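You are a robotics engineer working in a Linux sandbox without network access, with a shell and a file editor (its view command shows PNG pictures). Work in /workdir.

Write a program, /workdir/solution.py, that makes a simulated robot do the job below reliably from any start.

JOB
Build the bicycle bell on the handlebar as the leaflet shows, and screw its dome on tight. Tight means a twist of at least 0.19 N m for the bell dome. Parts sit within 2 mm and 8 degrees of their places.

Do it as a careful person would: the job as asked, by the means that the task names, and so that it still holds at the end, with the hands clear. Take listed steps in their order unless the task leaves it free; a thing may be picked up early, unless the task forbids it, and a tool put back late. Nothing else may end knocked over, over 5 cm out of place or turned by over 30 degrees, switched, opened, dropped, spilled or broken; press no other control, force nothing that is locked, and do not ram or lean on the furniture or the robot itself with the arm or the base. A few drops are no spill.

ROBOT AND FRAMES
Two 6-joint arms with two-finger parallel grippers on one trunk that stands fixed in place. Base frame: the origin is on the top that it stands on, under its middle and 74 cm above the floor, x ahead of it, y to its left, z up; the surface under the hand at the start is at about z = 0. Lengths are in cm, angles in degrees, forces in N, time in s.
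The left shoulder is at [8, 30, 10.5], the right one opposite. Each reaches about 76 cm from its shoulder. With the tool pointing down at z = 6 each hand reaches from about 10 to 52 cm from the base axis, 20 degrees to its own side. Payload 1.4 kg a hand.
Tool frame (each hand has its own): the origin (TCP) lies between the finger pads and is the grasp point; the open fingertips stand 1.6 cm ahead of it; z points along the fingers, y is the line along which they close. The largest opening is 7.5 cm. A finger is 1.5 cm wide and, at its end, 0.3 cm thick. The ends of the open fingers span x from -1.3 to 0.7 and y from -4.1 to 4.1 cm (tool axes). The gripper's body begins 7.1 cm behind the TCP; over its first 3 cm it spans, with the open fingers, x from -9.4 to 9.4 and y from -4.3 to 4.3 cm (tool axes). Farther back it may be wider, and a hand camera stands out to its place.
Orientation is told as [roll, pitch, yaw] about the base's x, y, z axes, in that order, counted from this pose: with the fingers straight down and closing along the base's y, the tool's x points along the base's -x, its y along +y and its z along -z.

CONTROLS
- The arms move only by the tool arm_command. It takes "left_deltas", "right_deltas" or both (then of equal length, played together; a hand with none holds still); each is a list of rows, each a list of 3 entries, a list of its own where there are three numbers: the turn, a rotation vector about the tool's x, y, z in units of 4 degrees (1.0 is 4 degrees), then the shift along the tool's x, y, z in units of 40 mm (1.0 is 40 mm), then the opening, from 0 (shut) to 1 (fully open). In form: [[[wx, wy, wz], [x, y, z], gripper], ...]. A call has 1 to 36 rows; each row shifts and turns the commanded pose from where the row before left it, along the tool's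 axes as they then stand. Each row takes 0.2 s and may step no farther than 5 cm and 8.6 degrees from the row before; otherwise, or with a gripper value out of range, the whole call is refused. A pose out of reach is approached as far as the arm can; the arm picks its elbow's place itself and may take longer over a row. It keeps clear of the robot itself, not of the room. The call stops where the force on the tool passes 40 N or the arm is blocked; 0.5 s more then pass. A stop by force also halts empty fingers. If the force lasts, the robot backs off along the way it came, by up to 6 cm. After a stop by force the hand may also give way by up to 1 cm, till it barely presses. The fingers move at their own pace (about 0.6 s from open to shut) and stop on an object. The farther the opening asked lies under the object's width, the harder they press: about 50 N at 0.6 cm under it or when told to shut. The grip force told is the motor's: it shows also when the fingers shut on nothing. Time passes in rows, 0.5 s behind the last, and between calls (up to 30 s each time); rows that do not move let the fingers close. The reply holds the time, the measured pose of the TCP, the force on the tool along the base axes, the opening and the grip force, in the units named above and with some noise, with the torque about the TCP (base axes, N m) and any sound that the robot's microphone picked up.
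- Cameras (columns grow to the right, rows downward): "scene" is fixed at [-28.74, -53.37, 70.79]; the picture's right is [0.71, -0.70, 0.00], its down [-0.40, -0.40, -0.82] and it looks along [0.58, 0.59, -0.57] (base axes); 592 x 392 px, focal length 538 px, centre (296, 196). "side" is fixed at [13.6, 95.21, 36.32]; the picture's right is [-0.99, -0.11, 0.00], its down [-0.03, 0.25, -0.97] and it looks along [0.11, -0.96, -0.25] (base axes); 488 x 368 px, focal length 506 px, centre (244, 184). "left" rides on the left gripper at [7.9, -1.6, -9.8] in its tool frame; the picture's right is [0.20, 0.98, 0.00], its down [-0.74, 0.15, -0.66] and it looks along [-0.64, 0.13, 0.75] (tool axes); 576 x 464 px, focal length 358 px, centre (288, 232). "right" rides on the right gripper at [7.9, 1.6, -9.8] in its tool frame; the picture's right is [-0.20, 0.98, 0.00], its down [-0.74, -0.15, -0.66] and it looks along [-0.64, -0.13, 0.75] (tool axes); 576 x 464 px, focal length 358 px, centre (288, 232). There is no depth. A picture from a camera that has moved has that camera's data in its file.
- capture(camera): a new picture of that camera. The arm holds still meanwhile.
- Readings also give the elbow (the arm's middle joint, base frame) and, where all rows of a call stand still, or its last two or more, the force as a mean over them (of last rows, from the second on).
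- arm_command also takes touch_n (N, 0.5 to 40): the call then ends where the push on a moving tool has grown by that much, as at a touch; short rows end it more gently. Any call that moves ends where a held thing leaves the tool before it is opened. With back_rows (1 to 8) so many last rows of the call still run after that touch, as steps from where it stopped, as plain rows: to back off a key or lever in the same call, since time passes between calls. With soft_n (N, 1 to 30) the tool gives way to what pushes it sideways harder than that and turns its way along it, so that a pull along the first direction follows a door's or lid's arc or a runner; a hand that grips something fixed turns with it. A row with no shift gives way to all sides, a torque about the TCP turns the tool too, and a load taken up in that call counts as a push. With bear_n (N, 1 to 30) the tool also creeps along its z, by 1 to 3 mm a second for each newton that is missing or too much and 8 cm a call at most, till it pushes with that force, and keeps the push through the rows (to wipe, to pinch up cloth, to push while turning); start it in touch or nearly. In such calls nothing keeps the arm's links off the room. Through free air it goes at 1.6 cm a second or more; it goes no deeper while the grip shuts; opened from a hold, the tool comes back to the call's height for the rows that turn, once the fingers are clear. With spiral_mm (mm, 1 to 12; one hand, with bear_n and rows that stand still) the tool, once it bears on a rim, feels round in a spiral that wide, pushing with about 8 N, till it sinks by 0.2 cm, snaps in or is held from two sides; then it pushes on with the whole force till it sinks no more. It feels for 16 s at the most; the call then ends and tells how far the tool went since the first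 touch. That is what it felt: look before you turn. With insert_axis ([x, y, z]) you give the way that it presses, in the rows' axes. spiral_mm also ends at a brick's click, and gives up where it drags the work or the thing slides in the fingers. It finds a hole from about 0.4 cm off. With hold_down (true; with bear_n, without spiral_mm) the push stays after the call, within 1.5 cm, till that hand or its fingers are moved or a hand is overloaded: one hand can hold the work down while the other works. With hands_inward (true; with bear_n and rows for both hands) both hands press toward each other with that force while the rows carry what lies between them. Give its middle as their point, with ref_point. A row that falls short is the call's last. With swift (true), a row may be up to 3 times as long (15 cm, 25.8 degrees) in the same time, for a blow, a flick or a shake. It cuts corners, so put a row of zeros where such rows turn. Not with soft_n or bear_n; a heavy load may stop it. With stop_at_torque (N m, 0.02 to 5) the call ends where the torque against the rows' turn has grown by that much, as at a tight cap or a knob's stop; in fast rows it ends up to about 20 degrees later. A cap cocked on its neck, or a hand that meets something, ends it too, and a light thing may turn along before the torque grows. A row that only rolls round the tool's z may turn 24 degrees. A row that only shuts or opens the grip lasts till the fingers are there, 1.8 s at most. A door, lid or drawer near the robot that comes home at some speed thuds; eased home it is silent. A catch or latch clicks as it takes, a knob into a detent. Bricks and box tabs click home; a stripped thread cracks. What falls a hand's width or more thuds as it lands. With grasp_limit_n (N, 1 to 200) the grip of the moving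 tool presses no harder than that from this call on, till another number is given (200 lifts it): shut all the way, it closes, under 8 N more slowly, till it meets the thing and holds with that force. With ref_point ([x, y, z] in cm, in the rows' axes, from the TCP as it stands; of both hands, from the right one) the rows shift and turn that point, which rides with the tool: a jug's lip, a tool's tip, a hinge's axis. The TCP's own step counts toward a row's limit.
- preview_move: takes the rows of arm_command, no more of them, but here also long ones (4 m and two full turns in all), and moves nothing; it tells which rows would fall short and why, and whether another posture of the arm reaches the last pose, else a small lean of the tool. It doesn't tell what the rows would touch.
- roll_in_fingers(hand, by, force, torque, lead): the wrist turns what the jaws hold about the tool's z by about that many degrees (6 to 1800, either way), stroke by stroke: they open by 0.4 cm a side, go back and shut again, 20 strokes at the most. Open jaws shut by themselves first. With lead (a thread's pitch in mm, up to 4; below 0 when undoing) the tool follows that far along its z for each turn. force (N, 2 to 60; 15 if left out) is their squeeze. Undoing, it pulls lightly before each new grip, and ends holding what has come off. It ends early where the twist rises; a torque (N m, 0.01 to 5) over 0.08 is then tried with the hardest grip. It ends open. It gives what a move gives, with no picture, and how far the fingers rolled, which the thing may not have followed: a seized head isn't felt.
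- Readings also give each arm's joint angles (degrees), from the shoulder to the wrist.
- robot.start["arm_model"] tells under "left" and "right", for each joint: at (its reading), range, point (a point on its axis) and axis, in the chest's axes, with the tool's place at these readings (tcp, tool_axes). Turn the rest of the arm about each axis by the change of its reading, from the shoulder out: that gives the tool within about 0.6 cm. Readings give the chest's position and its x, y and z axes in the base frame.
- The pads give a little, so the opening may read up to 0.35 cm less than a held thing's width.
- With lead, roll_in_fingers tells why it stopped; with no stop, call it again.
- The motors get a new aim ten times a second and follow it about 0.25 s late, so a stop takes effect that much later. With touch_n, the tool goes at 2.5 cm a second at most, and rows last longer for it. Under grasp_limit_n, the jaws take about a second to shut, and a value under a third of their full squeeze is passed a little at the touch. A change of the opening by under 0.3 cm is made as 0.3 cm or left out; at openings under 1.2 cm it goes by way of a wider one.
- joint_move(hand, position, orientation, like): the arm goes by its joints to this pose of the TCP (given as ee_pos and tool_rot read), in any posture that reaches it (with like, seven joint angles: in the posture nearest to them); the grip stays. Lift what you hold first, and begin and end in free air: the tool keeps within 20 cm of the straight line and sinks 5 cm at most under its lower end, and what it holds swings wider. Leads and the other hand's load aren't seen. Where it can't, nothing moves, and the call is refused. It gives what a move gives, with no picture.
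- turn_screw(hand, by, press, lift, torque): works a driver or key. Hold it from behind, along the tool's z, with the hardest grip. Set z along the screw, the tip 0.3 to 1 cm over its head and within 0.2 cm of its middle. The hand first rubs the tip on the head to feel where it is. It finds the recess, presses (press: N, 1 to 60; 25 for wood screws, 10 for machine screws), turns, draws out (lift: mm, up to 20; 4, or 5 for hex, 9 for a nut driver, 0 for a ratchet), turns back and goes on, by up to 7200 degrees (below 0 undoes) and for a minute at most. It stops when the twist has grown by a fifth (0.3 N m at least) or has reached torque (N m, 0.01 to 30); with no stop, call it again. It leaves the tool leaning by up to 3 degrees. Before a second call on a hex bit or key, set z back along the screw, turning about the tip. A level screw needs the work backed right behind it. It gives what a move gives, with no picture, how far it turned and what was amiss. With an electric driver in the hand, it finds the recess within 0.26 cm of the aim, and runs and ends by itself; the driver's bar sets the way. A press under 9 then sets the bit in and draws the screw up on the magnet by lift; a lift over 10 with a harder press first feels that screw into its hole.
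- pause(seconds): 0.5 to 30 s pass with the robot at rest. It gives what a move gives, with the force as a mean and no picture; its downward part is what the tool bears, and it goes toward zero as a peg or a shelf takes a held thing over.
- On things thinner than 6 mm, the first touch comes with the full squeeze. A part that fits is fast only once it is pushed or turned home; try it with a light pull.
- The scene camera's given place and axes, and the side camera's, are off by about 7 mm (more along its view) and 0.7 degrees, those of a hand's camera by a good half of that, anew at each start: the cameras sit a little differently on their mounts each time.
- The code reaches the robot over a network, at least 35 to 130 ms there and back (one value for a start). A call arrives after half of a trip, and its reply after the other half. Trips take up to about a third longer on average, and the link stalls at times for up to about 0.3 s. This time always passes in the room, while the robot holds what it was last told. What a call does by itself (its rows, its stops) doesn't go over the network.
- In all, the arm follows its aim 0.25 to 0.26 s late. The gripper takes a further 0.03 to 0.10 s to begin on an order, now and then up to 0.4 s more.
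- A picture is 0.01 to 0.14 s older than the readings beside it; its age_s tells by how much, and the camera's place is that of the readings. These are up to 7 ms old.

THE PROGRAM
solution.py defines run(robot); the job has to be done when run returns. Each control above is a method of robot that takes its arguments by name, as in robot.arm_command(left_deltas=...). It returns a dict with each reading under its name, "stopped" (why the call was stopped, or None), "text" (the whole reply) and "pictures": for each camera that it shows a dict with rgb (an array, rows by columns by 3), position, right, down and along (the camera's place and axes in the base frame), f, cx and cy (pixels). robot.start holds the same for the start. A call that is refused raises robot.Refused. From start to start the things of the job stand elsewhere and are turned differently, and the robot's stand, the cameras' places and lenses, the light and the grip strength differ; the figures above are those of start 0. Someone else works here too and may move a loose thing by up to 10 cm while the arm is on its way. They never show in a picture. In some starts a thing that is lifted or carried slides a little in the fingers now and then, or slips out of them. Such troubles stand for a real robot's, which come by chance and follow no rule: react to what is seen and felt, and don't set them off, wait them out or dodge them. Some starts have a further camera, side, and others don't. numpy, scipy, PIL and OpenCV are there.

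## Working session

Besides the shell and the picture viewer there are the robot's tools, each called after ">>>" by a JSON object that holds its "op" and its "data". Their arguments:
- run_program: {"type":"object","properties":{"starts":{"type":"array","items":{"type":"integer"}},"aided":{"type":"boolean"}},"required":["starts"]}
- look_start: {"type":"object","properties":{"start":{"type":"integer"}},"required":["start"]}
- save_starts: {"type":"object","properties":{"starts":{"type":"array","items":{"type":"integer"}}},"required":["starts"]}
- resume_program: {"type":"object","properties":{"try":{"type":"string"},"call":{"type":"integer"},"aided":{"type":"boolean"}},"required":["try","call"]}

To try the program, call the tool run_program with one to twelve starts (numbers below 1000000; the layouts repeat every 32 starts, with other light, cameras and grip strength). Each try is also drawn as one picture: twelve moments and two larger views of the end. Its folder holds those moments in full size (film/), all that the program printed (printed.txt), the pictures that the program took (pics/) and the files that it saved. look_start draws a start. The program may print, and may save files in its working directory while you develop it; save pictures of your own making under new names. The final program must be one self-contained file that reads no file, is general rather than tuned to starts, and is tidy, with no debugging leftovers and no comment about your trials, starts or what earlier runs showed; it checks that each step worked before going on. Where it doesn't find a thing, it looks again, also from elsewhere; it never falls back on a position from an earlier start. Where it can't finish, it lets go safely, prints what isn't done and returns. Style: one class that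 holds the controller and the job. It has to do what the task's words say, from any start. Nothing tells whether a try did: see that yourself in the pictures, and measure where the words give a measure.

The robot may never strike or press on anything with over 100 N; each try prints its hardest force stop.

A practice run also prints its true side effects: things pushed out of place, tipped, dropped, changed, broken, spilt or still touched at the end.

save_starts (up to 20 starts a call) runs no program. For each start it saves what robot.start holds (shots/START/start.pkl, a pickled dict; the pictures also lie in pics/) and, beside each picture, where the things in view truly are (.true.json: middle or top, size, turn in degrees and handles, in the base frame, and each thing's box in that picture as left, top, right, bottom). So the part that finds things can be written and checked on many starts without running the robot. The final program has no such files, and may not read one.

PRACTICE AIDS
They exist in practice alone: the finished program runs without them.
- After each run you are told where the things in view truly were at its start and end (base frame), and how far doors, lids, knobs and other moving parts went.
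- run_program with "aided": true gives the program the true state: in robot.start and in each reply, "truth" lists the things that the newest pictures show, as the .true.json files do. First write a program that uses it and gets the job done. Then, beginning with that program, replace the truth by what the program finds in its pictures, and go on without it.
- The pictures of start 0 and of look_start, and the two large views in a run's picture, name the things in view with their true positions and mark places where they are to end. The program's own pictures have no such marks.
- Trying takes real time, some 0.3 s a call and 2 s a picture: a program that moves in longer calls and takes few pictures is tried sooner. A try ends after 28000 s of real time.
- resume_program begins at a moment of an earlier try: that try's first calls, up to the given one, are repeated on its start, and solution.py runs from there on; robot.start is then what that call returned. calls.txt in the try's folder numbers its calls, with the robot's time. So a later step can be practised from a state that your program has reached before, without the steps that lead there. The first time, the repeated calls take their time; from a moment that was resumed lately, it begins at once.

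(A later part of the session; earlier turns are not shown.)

```bash
cd /workdir/dev; sed -n 1,520p p5_job.py
```

```text
# ------------------------------------------------------------------------------------------------ job

import sys; sys.path.insert(0, '/workdir/dev'); np.set_printoptions(linewidth=200, suppress=True, precision=2)  # dbg
HOVER, CLOSE = 3.5, 1.3  # how high over a grasp or a seat the hand stops to look
PARKING = (17, -15, 14)  # the stance of an idle hand
OPEN_HAND, IDLE_ARM = finger_shape(WIDEST), shape(disc(9, 0, 40, 'plain', step=9))
APART = 6  # how far from the meeting a hand begins and ends a hand-over
ADRIFT = [.5, .5, 1, .5, .5, .5]  # how far a calibrated hand may still be turned and shifted
LIFT = 1.2  # how much higher the hand turns back on the dome, so as to pass the lever's thumb pad
HIDDEN = .15  # where less than this share of a part can show, it is taken to lie as it was last seen
STEP = .22  # the length of a step when feeling downward
PULL = np.array([1, 1, 1, .25, .25, 0])  # how far the command is led aside meanwhile, at the most
TIGHT = .19  # N m; the twist is read with the wrist's friction in it, so it is taken to twice that


class Trouble(Exception):
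    """A step didn't come off, and may be tried again."""


class Failure(Exception):
    """The job can't be finished."""


TROUBLES = Trouble, LookupError, ValueError  # a search may also be left with nothing to choose from


class BellBuilder:
    """Moves the two arms, keeps track of where things are, and builds the bell."""

    def __init__(self, robot):
        self.robot = robot
        self.reading = robot.start
        self.arms = {hand: arm_model(robot.start, hand) for hand in HANDS}
        self.active = HANDS[0]
        self.places = {}
        self.last_known = dict.fromkeys(PARTS, np.eye(4))
        self.checked = set()
        self.sightings = []
        self.tried = []
        self.glimpses = []
        self.fixtures = shape(
            prism(oblong(150, 150), -5, 0, 'plain', step=50), disc(6.5, 0, 12, 'plain'), disc(3.5, 12, 90, 'plain'),
            *[disc(4.3, 0, 35, 'plain', arm.foot[:2]) for arm in self.arms.values()])
        self.table = None

    def say(self, *a): getattr(self.robot, 'say', print)(f'{self.reading["time_s"]:6.1f} #{getattr(self.robot, "n", 0)}', *[np.round(x, 2) if isinstance(x, (float, np.floating, np.ndarray)) else x for x in a])  # dbg
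    # -- moving

    def joints(self, hand):
        return np.array(self.reading[hand + '_joint angles'])[JOINTS]

    def width(self, hand):
        return self.reading[hand + '_gripper_width']

    def holds(self, hand):
        """Tells whether something keeps the fingers from closing as far as they are told."""
        return self.width(hand) > self.arms[hand].opening + .2

    def correction(self, hand, q):
        """From where the tool is read to where it truly is, at these joint readings."""
        arm = self.arms[hand]
        return arm.drift @ forward(arm, q + arm.offsets)[0] @ inv(forward(arm, q)[0])

    def tool(self, hand):
        return self.correction(hand, self.joints(hand)) @ read_tool(self.reading, hand)

    def rows(self, hand, path):
        arm, way = self.arms[hand], np.r_[[self.tool(hand)], path]
        aims = inv(self.correction(hand, inverse(arm, way)[0] - arm.offsets)) @ way
        steps = twist(inv(aims[:-1]) @ aims[1:]) / 4
        return [[step[:3].tolist(), step[3:].tolist(), arm.opening / WIDEST] for step in steps]

    def command(self, hand, rows, **options):
        self.active = hand
        try:
            self.reading = self.robot.arm_command(**{hand + '_deltas': rows}, **options)
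        except self.robot.Refused as refusal:
            raise Trouble(f'a move was refused: {refusal}')
        return self.reading['stopped']

    def stay(self, hand, count=1, **options):
        return self.command(hand, [[[0, 0, 0], [0, 0, 0], self.arms[hand].opening / WIDEST]] * count, **options)

    def along(self, hand, path):
        """How far along a path the hand is."""
        return norm(gap(path, self.tool(hand)) * [.3, .3, .3, 1, 1, 1], axis=1).argmin()

    def follow(self, hand, path, **options):
        """Moves through these poses, passing over those out of reach.

        A stop is a trouble, unless an option asks for it: then True is returned.
        """
        self.arms[hand].parked = False
        while len(path):
            way = np.r_[between(self.tool(hand), path[0], 4.), path[1:]]
            stopped = self.command(hand, self.rows(hand, way[:36]), **options)
            done = self.along(hand, way[:36]) + 2 if 'out of reach' in self.reading['text'] else 36
            if 'out of reach' in self.reading['text']: self.say('SHORT', done, len(way), self.joints(hand))  # dbg
            path = way[max(done, len(way) - len(path) + 1):]
            if self.arms[hand].held and not self.holds(hand):
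                raise Trouble(f'the {self.arms[hand].held.name} has slipped out of the fingers')
            if stopped and options:
                return True
            if stopped or not options and norm(self.reading[hand + '_force']) > 15:
                raise Trouble(stopped or f'the {hand} hand has run into something')

    def move(self, hand, goal, step=1.):
        self.follow(hand, between(self.tool(hand), goal, step))

    def draw_back(self, hand):
        tool = self.tool(hand)
        self.follow(hand, through([tool, drawn(tool, RISE), drawn(tool, HOVER)], .8))

    def settle(self, hand, goal, within=.05, tries=4):
        """Moves to a pose in free air, and makes up for what the soft joints leave."""
        for _ in range(tries):
            self.move(hand, goal, .6)
            miss = gap(goal, self.tool(hand))
            if norm(miss[3:5]) < within and abs(miss[5]) < 3 * within and norm(miss[:3]) < 1:
                break
            if norm(self.reading[hand + '_force']) > 6:
                raise Trouble(f'the {hand} hand is caught on something')

    def lower(self, hand, goal, past=0.):
        """Comes down onto a pose, or so far past it, in small steps; the joints stick if they have to reverse.

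        Where the hand bears on something first, it eases off. Returns how high over the pose it got to.
        """
        pull, lag = np.zeros(6), 0
        while lag < 2:
            here = self.tool(hand)
            miss = gap(goal, here)
            if miss[5] > past - .05:
                self.say('lower free', miss)  # dbg
                return -miss[5]
            step = np.clip(pull + miss / 2, -PULL, PULL) - pull
            pull, step[5] = pull + step, max(.6 * (miss[5] - past) - .04, -STEP)
            self.move(hand, nudged(here, step))
            sunk = (here - self.tool(hand))[2, 3]
            lag -= step[5] + sunk
            if sunk < .06 and self.reading[hand + '_force'][2] > 3.5:
                break
        here = self.tool(hand)
        self.say('lower bears', gap(goal, here), lag, self.reading[hand + '_force'][2])  # dbg
        self.move(hand, shifted(here, Z * np.clip(lag - .1, 0, .7)))
        return (here - goal)[2, 3]

    def skim(self, hand, *poses):
        """Moves gently through poses just over the table."""
        if self.follow(hand, through([self.tool(hand), *poses], .5), touch_n=9):
            raise Trouble(f'the {hand} hand has run into something')

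    def grip(self, hand, opening, **options):
        self.arms[hand].opening = min(opening, WIDEST)
        self.stay(hand, **options)

    def placed(self, *but):
        return [(SHAPES[name], T) for name, T in self.places.items() if name not in but]

    def obstacles(self, hand, *but):
        """What a hand has to keep clear of; the other one will be parked, unless it holds a part."""
        other = partner(hand)
        beside = (whole_hand(self.tool(other), self.width(other)) if self.arms[other].held else
                  [(IDLE_ARM, pose(shift=carry(self.stance(other, *PARKING), Z * TIP)))])
        return [(self.fixtures, np.eye(4)), *beside, *self.placed(*but)]

    def room(self, hand, tools, opening, *but, enough=3.):
        return hand_room(tools, opening, self.obstacles(hand, *but), enough)

    def can_hold(self, hand, place):
        """Tells whether the hand can bring its part to this place, as it holds it now."""
        arm = self.arms[hand]
        tool = place @ inv(arm.held.T)
        return inverse(arm, tool)[1] > 1 and self.room(hand, tool, arm.held.width + .15, enough=1) > -.25

    def raised(self, hand, T, height):
        """T lifted to this height, if lower, and leaning outward as far as the arm needs for that."""
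        arm = self.arms[hand]
        outward = unit((T[:3, 3] - arm.foot) * [1, 1, 0])
        leans = np.outer(np.arange(0, 44, 4), np.cross(outward, Z))
        poses = nudged(T, np.c_[leans, np.tile(Z * max(height - T[2, 3], 0), (len(leans), 1))])
        q, spare = inverse(arm, poses)
        best = np.minimum(spare, 2).argmax()
        return (poses[best], q[best]) if spare[best] > -1 else (T, inverse(arm, T)[0])

    def route(self, hand, here, goal, back, height):
        """A way that keeps to this height, and leaves and nears low poses so far along the fingers."""
        start, end = (backed(T, back * (T[2, 3] < 9)) for T in (here, goal))
        (a, q_a), (b, q_b) = self.raised(hand, start, height), self.raised(hand, end, height)
        way = forward(self.arms[hand], np.linspace(q_a, q_b, 41))[0]
        size = np.abs(twist(inv(way[:-1]) @ way[1:]))
        count = int(40 * max(norm(size[:, :3], axis=1).max() / 7, norm(size[:, 3:], axis=1).max() / 3.5)) + 1
        way = forward(self.arms[hand], np.linspace(q_a, q_b, count + 1)[1:])[0]
        return np.concatenate([through([here, start, a], 1.5), way, through([b, end, goal], 1.5)])

    def lack(self, hand, way):
        """How much room the hand, its load and the joints lack along a way; near its ends less will do."""
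        arm = self.arms[hand]
        room = self.room(hand, way, max(arm.opening, self.width(hand)))
        if arm.held:
            load = carry(way @ arm.held.T, SHAPES[arm.held.name].points[::15])
            room = np.minimum(room, clearance(load, self.obstacles(hand)))
        wanted = np.minimum(*(.3 * norm(way[:, :3, 3] - way[end, :3, 3], axis=1) + room[end] - .2 for end in (0, -1)))
        return ((wanted.clip(max=2) - room).clip(0) + 3 * (wanted.clip(max=.7) - room).clip(0)
                + (-inverse(arm, way)[1] / 4).clip(0, 1))

    def bent(self, hand, way):
        """A way, bent at random where it lacks room, as far as that frees it."""
        dice, lack = np.random.default_rng(0), self.lack(hand, way)
        for _ in range(150):
            if lack.max() < .6:
                break
            peak, width = np.clip(lack.argmax() + dice.integers(-2, 3), 1, len(way) - 2), dice.integers(4, 20)
            flanks = max(peak - width, 0), peak, min(peak + width, len(way) - 1)
            bump = np.outer(np.interp(range(len(way)), flanks, (0, 1, 0)), dice.normal(0, (3, 3, 3, 1, 1, 1)))
            other = np.r_[way[:1], through(nudged(way, bump), 1.4)]
            freed = self.lack(hand, other)
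            if norm(freed) < norm(lack):
                way, lack = other, freed
        self.say('bent', _, lack.max(), len(way))  # dbg
        return way[1:]

    def travel(self, hand, goal):
        """Goes to a pose in free air by the lowest way that keeps clear."""
        self.arms[hand].drift = np.eye(4)
        here, routes = self.tool(hand), []
        for back, height in product((0, 5), (0, 6, 9, 13, 16, 20)):
            path = self.route(hand, here, goal, back, height)
            probes = np.r_[[here], through([here, *path], 1.)]
            routes.append((self.lack(hand, probes).max(), len(routes), path, probes))
            if routes[-1][0] == 0:
                break
        lack, _, path, probes = min(routes)
        if lack > .5: self.say('tight route', np.array([r[0] for r in routes]))  # dbg
        self.follow(hand, self.bent(hand, probes) if lack > 1 else path)

    def stance(self, hand, radius, bearing, height, lean=0, roll=0):
        """A tool pose told from the arm's foot; bearing and roll count toward the robot's middle."""
        foot = self.arms[hand].foot
        inward = -np.sign(foot[1])
        return (pose(Z * bearing * inward, foot) @ pose(-Y * lean, [radius, 0, height])
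                @ pose(Z * roll * inward) @ DOWN)

    def park(self, hand):
        if not self.arms[hand].parked:
            self.travel(hand, self.stance(hand, *PARKING))
            self.arms[hand].parked = True

    def go(self, hand, goal):
        """Travels with one hand, the other being out of the way."""
        arm = self.arms[hand]
        self.park(partner(hand))
        self.travel(hand, goal)
        if 'would meet' in self.reading['text'] and norm(gap(goal, self.tool(hand)) * [.2, .2, .2, 1, 1, 1]) > 1.5:
            arm.balks.append(inverse(arm, goal)[0])
            raise Trouble(f'the robot is in the way of its {hand} arm')

    # -- looking

    def look(self, hand):
        pic = picture(self.robot.capture(camera=hand)['pictures'][hand], self.arms[hand].tinge)
        pic.hand, pic.q, pic.read = hand, self.joints(hand), read_tool(self.reading, hand)
        pic.fingers = finger_shape(self.width(hand))
        return self.repose(pic)

    def aim(self, hand, tool):
        """Brings the open hand to a pose for a picture, or as near to it as the arm gets."""
        self.tried.append(tool)
        self.arms[hand].opening = WIDEST
        self.park(partner(hand))
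        self.travel(hand, tool)

    def repose(self, pic):
        """Brings the place of a picture's camera up to date with the calibration."""
        pic.tool = self.correction(pic.hand, pic.q) @ pic.read
        pic.T, pic.screens = pic.tool @ self.arms[pic.hand].mount, [(pic.fingers, pic.tool)]
        return pic

    def sight(self, name, pic):
        """Tells whether a picture shows the bell, or the board, and keeps what it shows for the calibration."""
        spread = [3, 3, 10, 3, 3, 2]
        finds = [search(name, pic, blob, UPRIGHT, 0, spread) for blob in blobs(pic, name)[:2]]
        finds += [locate(SHAPES[name], self.places[name], pic, spread)] if name in self.places else []
        found = max(finds, key=merit, default=None)
        if not found or found.match < LOOKS[name].match or found.share < .3:
            return False
        doubt = 9 * inv(found.sureness + .01 * np.eye(6)) + np.diag(np.square([.3, .3, .3, .12, .12, .12]))
        self.sightings.append(NS(name=name, hand=pic.hand, q=pic.q, merit=found.match * found.share,
                                 T=inv(self.correction(pic.hand, pic.q)) @ found.T,
                                 weight=np.linalg.cholesky(inv(doubt)).T))
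        return True

    def calibrate(self):
        """Finds the joints' zero errors under which the bell and the board show level, and the bell at one place."""
        def misses(unknown):
            self.arms['left'].offsets, self.arms['right'].offsets = unknown[:6], unknown[6:12]
            self.places['bell'] = pose(Z * unknown[12], [*unknown[13:], TABLE_TO_FLOOR])
            out = [unknown[:12]]
            for seen in self.sightings:
                T = self.correction(seen.hand, seen.q) @ seen.T
                if seen.name == 'board':
                    self.places['board'] = pose(Z * heading(T[:3, 0]), T[:3, 3] * [1, 1, 0])
                miss = seen.weight @ gap(self.places[seen.name], T)
                out.append(miss / (1 + miss @ miss / 16) ** .4)
            return np.concatenate(out)

        self.sightings.sort(key=lambda seen: seen.merit)
        for bell in [seen.T for seen in self.sightings if seen.name == 'bell'][-1:]:
            guess = np.r_[np.zeros(12), heading(bell[:3, 0]), bell[:2, 3]]
            misses(least_squares(misses, guess, xtol=1e-3, ftol=1e-3).x)

    def stand(self, name, spot):
        """The height of the part's stand on the board if it is at this spot, else 0."""
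        if name not in STANDS or 'board' not in self.places:
            return 0
        return STANDS[name][2] * (norm(np.abs(carry(inv(self.places['board']), spot)[:2]) - STANDS[name][:2]) < 1.5)

    def floor(self, name, spot):
        """The height of what a part at this spot would lie on."""
        heights = np.arange(0, 2.2, .05)
        column = (spot * [1, 1, 0] + np.outer(heights, Z))[:, None]
        return heights[clearance(column, self.placed('leaflet', *PARTS)) < .02].max(initial=self.stand(name, spot))

    def grounded(self, name, T, way=Z):
        """T set straight if it is near a way that the part may lie, and moved along this way till it rests."""
        for rest in LOOKS[name].rests:
            up = T[:3, :3] @ lying(name, rest)[2, :3]
            if angle(up, Z) < 5:
                T = nudged(T, np.r_[np.degrees(np.cross(up, Z)), 0, 0, 0])
        points, way, stand = carry(T, SHAPES[name].points[::3]), way / way[2], self.stand(name, T[:3, 3])
        if stand and T[2, 2] > .99:
            return shifted(T, way * (stand - points[:, 2].min()))
        rises, ground = np.arange(-1.2, 1, .02), [(self.fixtures, np.eye(4)), *self.placed(name, 'leaflet')]
        free = clearance(points + np.outer(rises, way)[:, None], ground, .1) > -.08
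        return shifted(T, way * min(rises[1:][free[1:] & ~free[:-1]] + .07, key=abs, default=0))

    def spot(self, name, pic, rests=None, least=0.):
        """Looks for a loose part anywhere in a picture; returns its merit if that is over the least."""
        others, finds = self.placed(name, 'board'), []
        for blob in blobs(pic, name)[:6]:
            if not hidden([(self.fixtures, np.eye(4)), *others], pic.T[:3, 3], blob.spot[None] + Z * .3, .25)[0]:
                finds += [search(name, pic, blob, rest, self.floor(name, blob.spot), [4, 4, 15, 2, 2, .4], others)
                          for rest in rests or LOOKS[name].rests]
                best = max(finds, key=lambda found: merit(found) + .04 * (found.T[2, 2] > .9))
                self.glimpses.append(best)
                self.say('   rests', name, np.array([merit(f) for f in finds]), least)  # dbg
                if merit(best) > max(due_match(name, best.T), least):
                    self.places[name] = self.grounded(name, best.T, best.T[:3, 3] - pic.T[:3, 3])
                    self.say('spotted', name, best.match, best.share, twist(best.T))  # dbg
                    return merit(best)

    def spot_astray(self, name, pic):
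        """Looks for a part that lies anyhow on the bell's base."""
        middle, look = self.places['bell'][:3, 3] + Z * .7, LOOKS[name]
        patch = NS(pixel=project(pic, middle), scale=3 / look.span * pic.f / norm(middle - pic.T[:3, 3]))
        best = max((search(name, pic, patch, rest, TABLE_TO_FLOOR + rise, [15, 15, 15, 2, 2, .4], self.placed(name))
                    for rest in look.rests for rise in (0, .8)), key=merit)
        self.say('astray', name, best.match, best.share, twist(inv(self.places['bell']) @ best.T))  # dbg
        self.robot.show(pic, [(name, best.T), ('bell', self.places['bell'])], 'astray')  # dbg
        if merit(best) > look.match:
            self.places[name] = self.grounded(name, best.T, best.T[:3, 3] - pic.T[:3, 3])
            return True

    def in_view(self, hand, tool):
        """How well the hand's camera would show each point of the table from this pose."""
        lens = self.arms[hand].lens
        lens.T = tool @ self.arms[hand].mount
        shown = framed(lens, project(lens, self.table), 30)
        shown[shown] = ~hidden([(OPEN_HAND, tool), *self.placed(*PARTS, 'board')], lens.T[:3, 3], self.table[shown], .8)
        return shown * np.minimum(26 / norm(self.table - lens.T[:3, 3], axis=1), 1) ** 3

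    def near(self, place, distance):
        """How near each point of the table is to a place, from 1 down to 0."""
        return np.exp(-norm((self.table - place[:3, 3])[:, :2], axis=1) / distance)

    def repeats(self, tools):
        """How often a hand has been sent to each of these poses to look for a part or to take it."""
        misses = (np.abs(tools - T) for T in self.tried)
        return sum((norm(miss[..., :3, 3], axis=-1) < 1) & (miss[..., :3, :3] < .3).all((-1, -2)) for miss in misses)

    def find(self, names, doubt):
        """Looks about until these parts are spotted, first where the doubt about the table is greatest."""
        views = []
        for hand in HANDS * any(name not in self.places for name in names):
            tools = np.array([self.stance(hand, radius, bearing, height, lean, roll)
                              for (radius, height, lean), bearing, roll in product(
                                  ((19, 13, 0), (27, 12, 0), (35, 10, 0), (43, 11, 20), (50, 12, 35)),
                                  range(-45, 91, 15), (-80, 0, 80))])
            tools = tools[(inverse(self.arms[hand], tools)[1] > 3) & (self.room(hand, tools, WIDEST) > 2)]
            views += [NS(hand=hand, tool=tool, shows=self.in_view(hand, tool) / (1 + self.repeats(tool)))
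                      for tool in tools]
        for _ in range(30):
            if all(name in self.places for name in names):
                break
            views.sort(key=lambda view: view.shows @ doubt * (.6 if self.arms[view.hand].parked else 1))
            view = views.pop()
            self.aim(view.hand, view.tool)
            pic = self.view_near(view.hand, pose(shift=self.table[(view.shows * doubt).argmax()]))
            doubt = doubt * (1 - .85 * view.shows)
            for name in names:
                if name not in self.places:
                    self.spot(name, pic)

    def survey(self):
        """Measures the cameras' and the joints' errors, and finds what the same pictures show."""
        pics, outlooks = [], []
        for turn, hand in product((0, -15, 10), HANDS):
            if sum(pic.shows_bell for pic in pics if pic.hand == hand) < 3:
                self.aim(hand, self.stance(hand, 25, 0, 24, 55))
                outlooks.append(self.look(hand))
                self.arms[hand].mount = camera_on_tool(outlooks[-1])
                for radius, bearing, roll in ((24, 30, 0), (26, 60, 0), (30, 55, -70), (30, 35, 70), (28, 40, 110)):
                    self.aim(hand, self.stance(hand, radius, bearing + turn, 15, 0, roll))
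                    pics.append(self.look(hand))
                    self.sight('board', pics[-1])
                    pics[-1].shows_bell = self.sight('bell', pics[-1])
                self.calibrate()
                for pic in pics:
                    pic.shows_bell = pic.shows_bell or self.sight('bell', self.repose(pic))
                self.calibrate()
        if 'bell' not in self.places:
            raise Failure('the base of the bell is not to be seen')
        bell, (across, along) = self.places['bell'], BENCH
        self.places['leaflet'] = find_leaflet(
            [picture(self.robot.start['pictures']['scene']), *map(self.repose, outlooks + pics)], bell)
        walls = ((across + 50, -49), (across + 50, 49), (0, along + 55), (0, -along - 55))
        self.fixtures = shape(self.fixtures,
                              *[prism(oblong(50, 50, at=at), -10, 90, 'plain', T=bell, step=50) for at in walls])
        self.table = carry(bell, np.mgrid[-across:across:3, -along:along:3, -6:-5].reshape(3, -1).T)
        unseen = np.prod([1 - .85 * self.in_view(pic.hand, pic.tool) for pic in pics], 0) * self.near(bell, 25)
        self.find(['board'], unseen * self.near(bell @ pose(shift=Y * 25), 10))
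        for name in PARTS:
            best = 0
            for pic in pics:
                if best < 1.25 * LOOKS[name].match:
                    best = self.spot(name, pic, least=best) or best
        self.find(PARTS, unseen)
        return True

    # -- planning

    def efforts(self, hand, name, poses, slacks):
        """How awkward each grasp is on a part in each of these poses and like yaws; the more so if it was tried.

        The joints' limits, the tilt, the room beside the fingers, and the camera's sight and room count.
        """
        part, arm = PARTS[name], self.arms[hand]
        tools = (poses[:, None] @ pose(np.outer(part.alike, Z)))[:, :, None] @ part.grasps.tools
        tilt, effort = angle(tools[..., :3, 2], -Z), np.full(tools.shape[:3], np.inf)
        for width in set(part.grasps.widths):
            k = (tilt < 45) & (part.grasps.widths == width) & (norm(tools[..., :3, 3] - arm.foot, axis=-1) < 60)
            if k.any():
                hovers = shifted(tools[k], Z * HOVER), drawn(tools[k], HOVER)
                spare = inverse(arm, np.array([tools[k], *hovers]))[1].min(0)
                k[k], spare = spare > 3, spare[spare > 3] - 1.5
                places, way = poses[np.nonzero(k)[0]], np.array([tools[k], drawn(tools[k], RISE)])
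                room = np.min([hand_room(inv(places) @ way, width + SLACK, [(SHAPES[name], np.eye(4))], 1.2),
                               *[self.room(hand, way, width + slack, name, enough=1.2) for slack in slacks]], (0, 1))
                eyes = [carry(drawn(tools[k], back), arm.mount[:3, 3]) for back in (1, HOVER)]
                blind = sum(hidden(self.placed(name), eye, places[:, :3, 3] + Z * .7, .2) for eye in eyes)
                effort[k] = (2 / spare + (tilt[k] / 35) ** 2 + np.exp(np.minimum(-room / .1, 20))
                             + 4 * blind * (places[:, 2, 3] < 4))
        repeats = self.repeats(tools)
        return effort + repeats * (np.minimum(effort, 5) + repeats / 2)

    def rate(self, name, poses, *slacks):
        """The same for both hands and the best of the like yaws, and the part's poses in that yaw."""
        poses = np.array(poses)
        effort = np.array([self.efforts(hand, name, poses, slacks) for hand in HANDS])
        return effort.min(2), poses[:, None] @ pose(np.multiply.outer(np.take(PARTS[name].alike, effort.argmin(2)), Z))

    def free_spots(self, name):
        """Free spots on the table: two that both hands reach, and one for each."""
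        spots = np.mgrid[10:44:1.5, -40:40:1.5, 0:1].reshape(3, -1).T
        columns = spots[:, None] + np.outer((.5, 2, 5), Z)
        free = np.minimum(clearance(columns, self.placed(name), 12), norm(spots, axis=1) - 8)
        strain = [np.maximum(np.abs(norm(spots - arm.foot, axis=1) - 32) - 7, 0) for arm in self.arms.values()]
        chosen = []
        for needed in ((1, 1), (1, 1), (1, 0), (0, 1)):
            ease = np.sqrt(free.clip(0)) - .15 * (needed @ np.array(strain)) - .005 * np.abs(spots[:, 1])
            chosen.append(spots[ease.argmax()])
            free = free * (norm(spots - chosen[-1], axis=1) > 4)
        return chosen

    def resting_place(self, hand):
        """A free spot for the held part, which lies upright there if the grasp allows."""
        arm, name = self.arms[hand], self.arms[hand].held.name
        spins = pose(np.outer(PARTS[name].alike, Z))
        lays = np.concatenate([lying(name, rest) @ spins for rest in LOOKS[name].rests])
        lay = lays[np.maximum(angle((lays @ inv(arm.held.T))[:, :3, 2], -Z), 38).argmin()]
        places = np.array([pose(Z * yaw, spot) @ lay for spot in self.free_spots(name) for yaw in range(0, 360, 15)])
        tools = places @ inv(arm.held.T)
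        spare = np.minimum(inverse(arm, tools)[1], inverse(arm, shifted(tools, Z * HOVER))[1])
        room = self.room(hand, tools, arm.held.width + RELEASE, enough=1)
        return places[(np.minimum(spare, 12) + 20 * room + np.repeat((4, 4, 0, 0), len(places) // 4)).argmax()]

    def plan(self, name):
        """The first leg of the easiest way to the seat.

        The part may be put down to be taken anew, or handed over in the air to be turned upright.
        Returns None if there is no way.
        """
        part = PARTS[name]
        stops = [self.places[name], self.places['bell'] @ part.seat]
        ratings = [self.rate(name, stops[:1], SLACK), self.rate(name, stops[1:], 0, RELEASE)]
        for detour in (False, True):
            if detour:
                stops += [pose(Z * yaw, spot) for spot in self.free_spots(name)
                          for yaw in range(0, LOOKS[name].yaws, 30)]
                ratings.append(self.rate(name, stops[2:], SLACK))
            effort, places = (np.concatenate(rated, 1) for rated in zip(*ratings))
            effort[:, 1, ~part.grasps.seats] = np.inf
            to_go = np.where(np.arange(len(stops)) == 1, 0, np.inf)
            for _ in range(3 * detour):
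                to_go = np.minimum(to_go, 1 + (effort + (effort + to_go[:, None]).min(1, keepdims=True)).min((0, 2)))
            total = effort[:, :1] + effort + to_go[:, None]
            total[:, 0] = np.inf
            if total.min() < 2.5:
```

```bash
cd /workdir/dev; sed -n 520,930p p5_job.py
```

```text
            if total.min() < 2.5:
                break
        for h, g in zip(*np.unravel_index(effort[:, 0].argsort(axis=None)[:40], effort[:, 0].shape)):
            if effort[h, 0, g] + 5 < total.min():
                handing = takeovers(name, part.grasps.tools[g], part.grasps.widths[g])[2]
                total[h, 0, g] = effort[h, 0, g] + 5 + 2 * np.sort(handing)[:5].mean() ** 2
        if total.min() > 40:
            self.say('no plan', total.min(), effort[:, 0].min())  # dbg
            return None
        h, stop, g = np.unravel_index(total.argmin(), total.shape)
        self.say('plan', name, HANDS[h], 'stop', stop, 'total', total.min(), 'efforts', effort[h, 0, g], effort[h, stop, g], 'pick', twist(places[h, 0, g] @ part.grasps.tools[g] @ inv(DOWN)), 'put', twist(places[h, stop, g] @ part.grasps.tools[g] @ inv(DOWN)), 'w', part.grasps.widths[g])  # dbg
        return NS(hand=HANDS[h], width=part.grasps.widths[g], grasp=part.grasps.tools[g], goal=places[h, stop, g],
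                  taking=inv(stops[0]) @ places[h, 0, g] @ part.grasps.tools[g], effort=effort[h, 0, g],
                  hands_over=stop == 0, seats=stop == 1)

    def pinches(self, name):
        """Yields rough grasps that can draw a part into the open: the effort, hand, opening, pose and shift."""
        points = carry(self.places[name], SHAPES[name].points[::10])
        middle = np.r_[(points.min(0) + points.max(0))[:2] / 2, points[:, 2].min()]
        leans = pose(np.outer(np.linspace(-38, 38, 9), Y)) @ backed(DOWN, TIP)
        leans = shifted(leans, Z * (.1 - carry(leans, hull_points(0))[..., 2:].min(1)))
        leans = np.concatenate([shifted(leans, X * ahead) for ahead in np.arange(-3, 3.1, .5)])
        things = self.placed(name)
        for frame, hand, length in product(pose(np.outer(range(0, 360, 15), Z), middle), HANDS, (-7, -4, 4, 7)):
            arm, tools, shift = self.arms[hand], frame @ leans, frame[:3, 0] * length
            x, y, z = np.moveaxis(carry(inv(tools), points), -1, 0)
            caught = ((z < TIP) & (x < .5) & (x > np.interp(z, *FINGER[:, :2].T))).mean(1)
            opening = min(2 * np.abs(y).max() + 1.5, WIDEST)
            if clearance(points + Z * .2 + np.outer(np.linspace(0, 1, 8), shift)[:, None], things).min() > 0:
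                ways = shifted(tools, np.outer((0, .5, 1), shift)[:, None] + Z * .3)
                ways = np.r_[ways, [drawn(ways[-1], back) for back in (RISE, HOVER)]]
                effort = np.where(caught > .04, .15 / (caught + 1e-3) + self.repeats(tools), np.inf)
                for step, width in ((0, 1), *product(range(len(ways)), [opening])):
                    k = effort < 60
                    effort[k] += np.exp(np.minimum(-self.room(hand, ways[step, k], width, name, enough=1) / .1, 20))
                k = effort < 60
                if k.any():
                    tilt = angle(tools[k, :3, 2], -Z)
                    effort[k] += 2 / inverse(arm, ways[:, k])[1].min(0).clip(.01) + (tilt / 50) ** 2
                    cramped = 6 - clearance(middle + shift + np.outer((0, 5), Z), things, 6)
                    strain = np.abs(norm(middle + shift - arm.foot) - 28) / 20
                    yield effort.min() + cramped / 2 + strain, hand, opening, tools[effort.argmin()], shift

    def meeting_efforts(self, giver, places, grasps):
        """How awkward it is to hand the held part over in these poses, to these grasps."""
        tools = {giver: places @ inv(self.arms[giver].held.T), partner(giver): places @ grasps}
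        from_bell = norm(places[:, :2, 3] - self.places['bell'][:2, 3], axis=1)
        effort = places[:, 2, 3] / 8 + 2 * ramp(from_bell, 9, 3)
        for hand, T in tools.items():
            effort[(T[:, 2, 2] > .2) | (angle(T[:, :3, 2], places[:, :3, 3] - self.arms[hand].foot) > 110)] = np.inf
        for (hand, T), back in product(tools.items(), (0, APART)):
            free = effort < 1e4
            effort[free] += np.exp((6 - inverse(self.arms[hand], backed(T[free], back))[1]) / 6)
        for (hand, T), back in product(tools.items(), (0, APART)):
            free = effort < 1e4
            room = hand_room(backed(T[free], back), 4, [(self.fixtures, np.eye(4)), *self.placed()])
            effort[free] += np.exp(np.minimum((1.5 - room) / .5, 20))
        return effort

    def meeting(self, giver):
        """Where the other hand can take the held part over: its pose in the air, the grasp and the width."""
        held, dice = self.arms[giver].held, np.random.default_rng(0)
        grasps, widths, handing = takeovers(held.name, inv(held.T), held.width)
        giving, points = [(finger_shape(held.width), inv(held.T))], SHAPES[held.name].points[::20]
        eyes = carry(grasps, self.arms[partner(giver)].mount[:3, 3])
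        handing += [3 * hidden(giving, eye, points, 0).mean() for eye in eyes]
        k = dice.choice(np.flatnonzero(handing < handing.min() + .7), 20000)
        places = pose(Rotation.from_quat(dice.normal(size=(len(k), 4))).as_rotvec(degrees=True),
                      dice.uniform((14, -20, 5), (42, 20, 24), (len(k), 3)))
        for spread in (3, 2, 1, 0):
            effort = handing[k] + self.meeting_efforts(giver, places, grasps[k])
            best = np.repeat(effort.argsort()[:20], 40)
            k, places = k[best], nudged(places[best], spread * dice.normal(0, (5, 5, 5, 1, 1, 1), (len(best), 6)))
        self.say('meeting', effort.min(), handing[k[0]], places[0, :3, 3], *[(T[:3, 2].round(1), T[:3, 0].round(1)) for T in (places[0] @ inv(held.T), places[0] @ grasps[k[0]])], widths[k[0]])  # dbg
        if effort.min() > 100:
            raise Trouble(f'the {held.name} cannot be handed over')
        return places[0], grasps[k[0]], widths[k[0]]

    # -- handling

    def correct(self, pic, seen, known):
        """Takes the difference between where a thing is seen and where it is for the hand's error in this posture."""
        arm = self.arms[pic.hand]
        arm.drift = known @ inv(seen) @ arm.drift
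        self.repose(pic)

    def anchor(self, name, pic, spread):
        """Corrects the hand's place by the bell or the board; the greater the change, the clearer it has to show."""
        held, known = self.arms[pic.hand].held, self.places[name]
        screens = self.placed('bell', 'board', 'leaflet') + ([(SHAPES[held.name], pic.tool @ held.T)] if held else [])
        found = locate(SHAPES[name], known, pic, spread, screens)
        self.say('anchor', name, found.match, found.share, gap(found.T, known))  # dbg
        enough = .06 if self.is_on_pin('dome') else .15
        if found.match > LOOKS[name].match * np.clip(norm((found.T - known)[:3, 3]), .35, 1) and found.share > enough:
            self.correct(pic, found.T, known)
            return True

    def view_near(self, hand, place):
        """Takes a picture, and corrects the hand's place by the board and the bell where they are near a place."""
        pic, spread = self.look(hand), [.05, .05, .7, .5, .5, .1]
        for name in ('board', 'bell'):
            known = self.places.get(name)
            if known is not None and clearance(place[None, :3, 3], [(SHAPES[name], known)], 6) < 6:
                if not self.anchor(name, pic, spread) and name == 'board':  # it may have been moved
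                    del self.places[name]
                    self.spot(name, pic)
                    self.places.setdefault(name, known)
        return pic

    def check_hold(self, pic):
        """Measures how the part sits in the fingers, and tells whether it is to be seen there.

        How deep it sits is known better by touch than by a picture.
        """
        held, axes = self.arms[pic.hand].held, pic.tool[:3, :3]
        body, before, screens = in_hand(SHAPES[held.name]), pic.tool @ held.T, self.placed('leaflet', 'board')
        is_dome, loose = held.name == 'dome', [3, 8, 5, .3, .04, .015]
        tight = [.1, .3, .1, .1, .03, .01] if is_dome else [.5, 1, 2, .1, .03, .01]
        found = measure(body, pic, before, tight, loose, screens, axes)
        if is_dome:  # it is held deep enough to slide down without falling
            slid = max((measure(body, pic, shifted(before, -Z * drop), tight, loose, screens, axes)
                        for drop in (.2, .4, .6, .8, 1)), key=lambda found: found.match)
            found = slid if slid.match > found.match + .12 * (self.width(pic.hand) > held.width - .1) else found
        self.say('hold', held.name, found.note[:2], gap(inv(pic.tool) @ found.T, held.T), self.robot.true(held.name, found.T, pic))  # dbg
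        if found.match < .6 * due_match(held.name, before):
            tip = carry(pic.tool, Z * TIP)
            starts = [pose(axis * turn, tip) @ shifted(before, -tip)
                      for axis in (axes[:, 1], before[:3, 2]) for turn in range(-48, 49, 12)]
            moved = max((fit(body, slide(body, T, pic, 20, screens)[1], pic, [3, 10, 10, .5, .05, .04], WIDE[2:],
                             screens, T, axes) for T in starts), key=lambda found: found.match)
            self.say('moved?', moved.match, gap(inv(pic.tool) @ moved.T, held.T))  # dbg
            found = moved if moved.match > found.match + .12 else found
        self.robot.show(pic, [(held.name, found.T), ('bell', self.places['bell'])], 'hold')  # dbg
        held.T = inv(pic.tool) @ found.T
        return found.match > .4 * due_match(held.name, before)

    def measure_again(self, name, pic):
        """Brings a loose part's place up to date by a picture from near by. Returns where it shows in that."""
        before, look = self.places[name], LOOKS[name]
        found = measure(SHAPES[name], pic, before, [1, 1, 10, 1, 1, .1], [8, 8, 10, 1, 1, .4],
                        self.placed(name, 'board'))
        self.say('hover', name, found.note, found.share, gap(found.T, before))  # dbg
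        self.robot.show(pic, [(name, found.T)], 'hover')  # dbg
        others = [rest for rest in look.rests if angle(lying(name, rest)[2, :3], found.T[2, :3]) > 20]
        rests = others if found.match > .8 * look.match else None
        if self.spot(name, pic, rests, merit(found) + .03) or found.share < HIDDEN:
            return self.places[name]
        if found.match < .6 * due_match(name, before):
            raise Trouble(f'the {name} is no longer where it was')
        self.places[name] = self.grounded(name, found.T)
        return found.T

    def drag(self, name, bearable):
        """Pinches a part anyhow and draws it along the table into the open; False if the effort isn't bearable.

        If a last look shows the part at another place than was thought, the hand only draws back.
        """
        effort, hand, opening, tool, shift = min(self.pinches(name), key=lambda way: way[0], default=[np.inf] * 5)
        self.say('drag', name, effort, bearable, hand, opening, shift, twist(tool @ inv(DOWN)) if effort < 99 else '')  # dbg
        if effort > bearable:
            return False
        before, outside = self.places[name], shifted(tool, shift + Z * .3)
        self.tried.append(tool)
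        self.arms[hand].opening = opening
        self.go(hand, drawn(outside, HOVER))
        self.view_near(hand, tool)
        self.feel_height(hand, shifted(tool, shift))
        try:
            self.skim(hand, drawn(outside, RISE), outside, shifted(tool, unit(shift) * 3.5 + Z * .3))
            self.measure_again(name, self.view_near(hand, tool))
            off = (self.places[name] - before)[:3, 3] * [1, 1, 0]
            if norm(off) > .7:
                return True
            self.skim(hand, shifted(tool, off + Z * .3))
            self.lower(hand, shifted(tool, off), .6)
            self.robot.capture(camera=hand)  # dbg
            self.grip(hand, 0, grasp_limit_n=7)
            self.say('dragging', self.width(hand), gap(tool, self.tool(hand)))  # dbg
            self.places[name] = shifted(self.places[name], shift * (self.width(hand) > .1))
            self.move(hand, shifted(self.tool(hand), shift + Z * .2), .5)
            self.grip(hand, opening)
        finally:
            self.follow(hand, through([self.tool(hand), outside, drawn(outside, RISE), drawn(outside, HOVER)], .7))
        self.find_again(name)
        return True

    def close_in(self, name):
        """Brings an open hand over a part, following it if it isn't where it was. Returns the leg of its way."""
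        for looks in range(6):
            leg, before = self.plan(name), self.places[name]
            effort = leg.effort * (not self.over_bell(before)) if leg else 120
            if effort > 4 and not looks:
                self.find_again(name)
                continue
            if effort > 4 and self.drag(name, effort / 2):
                continue
            if not leg:
                raise Trouble(f'the {name} lies out of reach')
            self.tried.append(before @ leg.taking)
            self.arms[leg.hand].opening = opening = min(leg.width + SLACK, WIDEST)
            self.go(leg.hand, drawn(before @ leg.taking, HOVER))
            pic = self.view_near(leg.hand, before)
            seen, place = self.measure_again(name, pic), self.places[name]
            self.correct(pic, pose(shift=seen[:3, 3]), pose(shift=place[:3, 3]))
            room, planned = self.room(leg.hand, np.array([place, before]) @ leg.taking, opening, name)
            miss = gap(place, before)
            if norm(miss[:3]) < 10 and norm(miss[3:]) < 1.5 and room > min(planned, 0) - .1:
                return leg
        raise Trouble(f'the {name} could not be measured')

    def feel_height(self, hand, tool):
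        """Learns the hand's true height by touching the nearest flat and free spot with the open fingertips.

        A large error is believed only when a touch at another spot bears it out.
        """
        arm, width, errors = self.arms[hand], self.width(hand), []
        lowest, hover = min(carry(tool, hull_points(width)), key=lambda point: point[2]), drawn(tool, HOVER)
        asides = np.mgrid[-5:5.1:.5, -5:5.1:.5, 0:1].reshape(3, -1).T
        shifts = np.concatenate([asides + Z * (level - lowest[2]) for level in (0, BOARD_TOP)])
        ground = [(self.fixtures, np.eye(4)), *self.placed('bell', 'leaflet', *PARTS)]
        shifts = shifts[(clearance((lowest + shifts - Z * .5)[:, None], ground) < -.45) & (shifts[:, 2] > -2.5)
                        & (inverse(arm, shifted(hover, shifts * [1, 1, 0]))[1] > 2)
                        & (self.room(hand, shifted(tool, shifts + Z * .5), width, enough=1.2) > .2)]
        while len(shifts) and len(errors) < 3:
            shift = min(shifts, key=norm)
            way = [hover, *shifted(np.array([hover, drawn(tool, CLOSE)]), shift * [1, 1, 0]),
                   drawn(shifted(tool, shift), RISE)]
            is_free = self.room(hand, through(way, .5), width, enough=1.2).min() > .2
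            shifts = shifts[norm(shifts - shift, axis=1) > 2.5 * is_free]
            if is_free:
                self.follow(hand, through(way[:3], .7))
                self.settle(hand, way[2], .12, 3)
                self.move(hand, way[3], .4)
                error = -self.lower(hand, shifted(tool, shift), .9)
                self.say('touch', shift, error, 'drift', twist(arm.drift))  # dbg
                is_right = abs(error) < .4 or abs(error) < .8 and any(abs(error - other) < .15 for other in errors)
                arm.drift = shifted(arm.drift, Z * error * is_right)
                if norm(shift[:2]) or not is_right:
                    self.follow(hand, through([self.tool(hand), *way[::-1]], .8))
                if is_right:
                    return
                errors.append(error)
        self.say('no touch')  # dbg

    def pinch(self, hand, width):
        """Shuts the fingers, and tells whether they have met something of this width."""
        self.grip(hand, max(width - .9, 0), grasp_limit_n=200)
        self.say('grip', self.width(hand), self.reading[hand + '_finger_force'])  # dbg
        return abs(self.width(hand) + .15 - width) < .3

    def take(self, name, leg):
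        """Comes down round a part and shuts the fingers on it."""
        hand, tool = leg.hand, self.places[name] @ leg.taking
        self.move(hand, shifted(tool, Z * .6))
        if norm(gap(tool, self.tool(hand))[3:5]) > .6:
            raise Trouble(f'the hand does not get to the {name}')
        if self.lower(hand, tool) > (.55 if self.over_bell(tool) and not self.is_on_pin(name) else .3):
            raise Trouble(f'a finger has come down on something by the {name}')
        if not self.pinch(hand, leg.width):
            raise Trouble(f'the fingers missed the {name}')
        off = twist(inv(self.tool(hand)) @ tool) * [0, 1, 0, 1, 0, 1]
        self.say('off', off)  # dbg
        self.arms[hand].held = NS(name=name, width=self.width(hand), T=pose(off[:3], off[3:]) @ inv(leg.grasp))
        del self.places[name]

    def pick(self, name):
        """Takes a part up, and returns the leg of its way that the grasp is meant for."""
        leg = self.close_in(name)
        hand, before = leg.hand, self.places[name]
        self.feel_height(hand, before @ leg.taking)
        self.move(hand, drawn(before @ leg.taking, CLOSE), .5)
        pic = self.look(hand)
        found = measure(in_hand(SHAPES[name]), pic, before, [.5, .5, 5, .5, .5, .01], [8, 8, 5, .5, .5, .02],
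                        self.placed(name, 'board'))
        self.say('close', name, found.note[:2], found.share, gap(found.T, before))  # dbg
        self.robot.show(pic, [(name, found.T)], 'close'); self.say('true', self.robot.true(name, found.T, pic))  # dbg
        if found.share > HIDDEN:
            if found.match < .7 * due_match(name, before):
                raise Trouble(f'the {name} is not between the fingers')
            self.places[name] = found.T
        self.take(name, leg)
        self.draw_back(hand)
        return leg

    def over_bell(self, T):
        return norm((T - self.places['bell'])[:2, 3]) < 5 and T[2, 3] > TABLE_TO_FLOOR - 1

    def find_again(self, name):
        """Looks for a part anew, first where it was last known to be. At worst, the best glimpse is followed up."""
        bell, self.glimpses = self.places['bell'], []
        self.last_known[name] = self.places.pop(name, self.last_known[name])
        if not self.over_bell(self.last_known[name]):
            self.find([name], .02 + self.near(self.last_known[name], 7))
        if name not in self.places:
            self.places[name] = bell @ PARTS[name].seat
            try:
                is_found = any(self.inspect(name, pic) or self.spot(name, pic) or self.spot_astray(name, pic)
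                               for pic in self.views_of(name))
            except Trouble:
                is_found = False
            if not is_found:
                del self.places[name]
                self.find([name], .02 + self.near(bell, 7))
        if name not in self.places:
            if max(map(merit, self.glimpses), default=0) < .6 * LOOKS[name].match:
                raise Failure(f'the {name} is nowhere to be seen')
            self.places[name] = self.grounded(name, max(self.glimpses, key=merit).T)
            self.say('glimpse', name, max(map(merit, self.glimpses)), twist(self.places[name]))  # dbg

    def let_go(self, hand):
        """Opens the fingers as far as there is room for, so that they don't drag the part along, and draws back."""
        arm, tool = self.arms[hand], self.tool(hand)
        openings = self.width(hand) + .15 + np.linspace(RELEASE, 3 * RELEASE, 5)
        room = np.minimum.accumulate([self.room(hand, tool, opening, enough=1) for opening in openings])
        self.places[arm.held.name], arm.held = tool @ arm.held.T, None
        self.grip(hand, openings[room > np.clip(room[0], .08, .15) - .01].max(initial=openings[0]))
        self.say('release', arm.opening - openings[0], room)  # dbg
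        self.draw_back(hand)

    def put_down(self, hand, place):
        """Lays the held part at this place on the table."""
        held = self.arms[hand].held
        goal = place @ inv(held.T)
        self.go(hand, shifted(goal, Z * HOVER))
        self.check_hold(self.look(hand))
        if self.can_hold(hand, place):
            goal = place @ inv(held.T)
        goal = shifted(goal, -Z * carry(goal @ held.T, SHAPES[held.name].corners)[:, 2].min())
        self.move(hand, shifted(goal, Z * .8))
        self.lower(hand, goal, 1.)
        self.let_go(hand)
        self.places[held.name] = self.grounded(held.name, self.places[held.name])

    def view_partner(self, hand):
        """Corrects the hand's place by a picture of the other hand and of the part that it holds."""
        pic, other = self.look(hand), partner(hand)
        held, tool = self.arms[other].held, self.tool(other)
        body, fingers = in_hand(SHAPES[held.name]), finger_shape(self.width(other), inv(held.T))
        both, place = shape(body, fingers), tool @ held.T
        starts = [place, slide(both, place, pic, 36)[1], slide(body, place, pic, 36, [(fingers, place)])[1]]
        found = max((fit(both, T, pic, [1, 1, 1, .4, .4, .4], reaches, (), place)
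                     for T in starts for reaches in (NARROW, WIDE)), key=lambda found: found.match)
        self.say('partner', found.match, found.share, gap(found.T, place))  # dbg
        if found.match > .25:
            self.correct(pic, found.T, place)
        found = measure(body, pic, place, [1, 1, 1, .05, .05, .05], [3, 3, 3, .2, .2, .2], [(fingers, place)])
        self.say('offered', found.note[:2], found.share, gap(found.T, place))  # dbg
        self.robot.show(pic, [(held.name, found.T), (fingers, place)], 'offered')  # dbg
        if found.match > .7 * LOOKS[held.name].match:
            self.correct(pic, found.T, place)

    def hand_over(self, giver):
        """Passes the held part to the other hand, which lays it down upright."""
        taker, held = partner(giver), self.arms[giver].held
        self.check_hold(self.look(giver))
        place, grasp, width = self.meeting(giver)
        self.go(giver, place @ inv(held.T))
        self.check_hold(self.look(giver))
        place = self.tool(giver) @ held.T
        self.arms[taker].opening = min(width + SLACK, WIDEST)
        self.travel(taker, backed(place @ grasp, APART))
        for back in (HOVER, 1.8):
            self.settle(taker, backed(place @ grasp, back), .1, 2)
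            self.view_partner(taker)
        self.robot.snapshot(self)  # dbg
        for back in (0, -.3):
            self.settle(taker, backed(place @ grasp, back), .1, 3)
            self.robot.capture(camera=taker)  # dbg
            if self.pinch(taker, width):
                break
            self.grip(taker, width + SLACK)
        else:
            raise Trouble(f'the other hand missed the {held.name}')
        taken = NS(name=held.name, width=self.width(taker), T=inv(self.tool(taker)) @ self.tool(giver) @ held.T)
        self.arms[taker].held, self.arms[giver].held = taken, None
        self.grip(giver, held.width + .15 + RELEASE)
        self.move(giver, backed(self.tool(giver), APART), .7)
        if not self.holds(taker):
            raise Trouble(f'the {held.name} fell as it was handed over')
        self.put_down(taker, self.resting_place(taker))

    def miss(self, hand, goal):
        """The step that takes the held part to a pose on the bell, in the bell's frame."""
        return gap(goal, inv(self.places['bell']) @ self.tool(hand) @ self.arms[hand].held.T)

    def view_bell(self, hand):
        """Corrects the hand's place by a picture of the bell, and the hold on a part with it."""
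        pic, held = self.look(hand), self.arms[hand].held
        hides_depth = held and held.name == 'dome' and -self.miss(hand, np.eye(4))[5] < POST_TOP - .3
        if not self.anchor('bell', pic, [.1, .1, .5, .3, .3, .005] if hides_depth else ADRIFT):
            raise Trouble('the base of the bell is not to be seen')
        if held and not self.check_hold(pic):
            raise Trouble(f'the {held.name} is not to be seen in the fingers')
        return pic

    def line_up(self, hand, seat, height, within):
        """Brings the held part over its seat by sight, its underside at this height over the bell's floor."""
        held, over = self.arms[hand].held, shifted(seat, Z * (height - seat[2, 3]))
        for _ in range(4):
            if not self.can_hold(hand, self.places['bell'] @ seat):
                raise Trouble(f'the {held.name} has turned too far in the fingers')
            self.settle(hand, self.places['bell'] @ over @ inv(held.T), within * .7)
            self.view_bell(hand)
            miss = self.miss(hand, over)
            self.say('line up', height, miss)  # dbg
            if norm(miss[3:5]) < within and norm(miss[:3]) < 2:
                return
        if norm(miss[3:5]) > within + .25 or norm(miss[:3]) > 5:
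            raise Trouble(f'the {held.name} could not be lined up')

    def on_pin(self, hand, seat):
```

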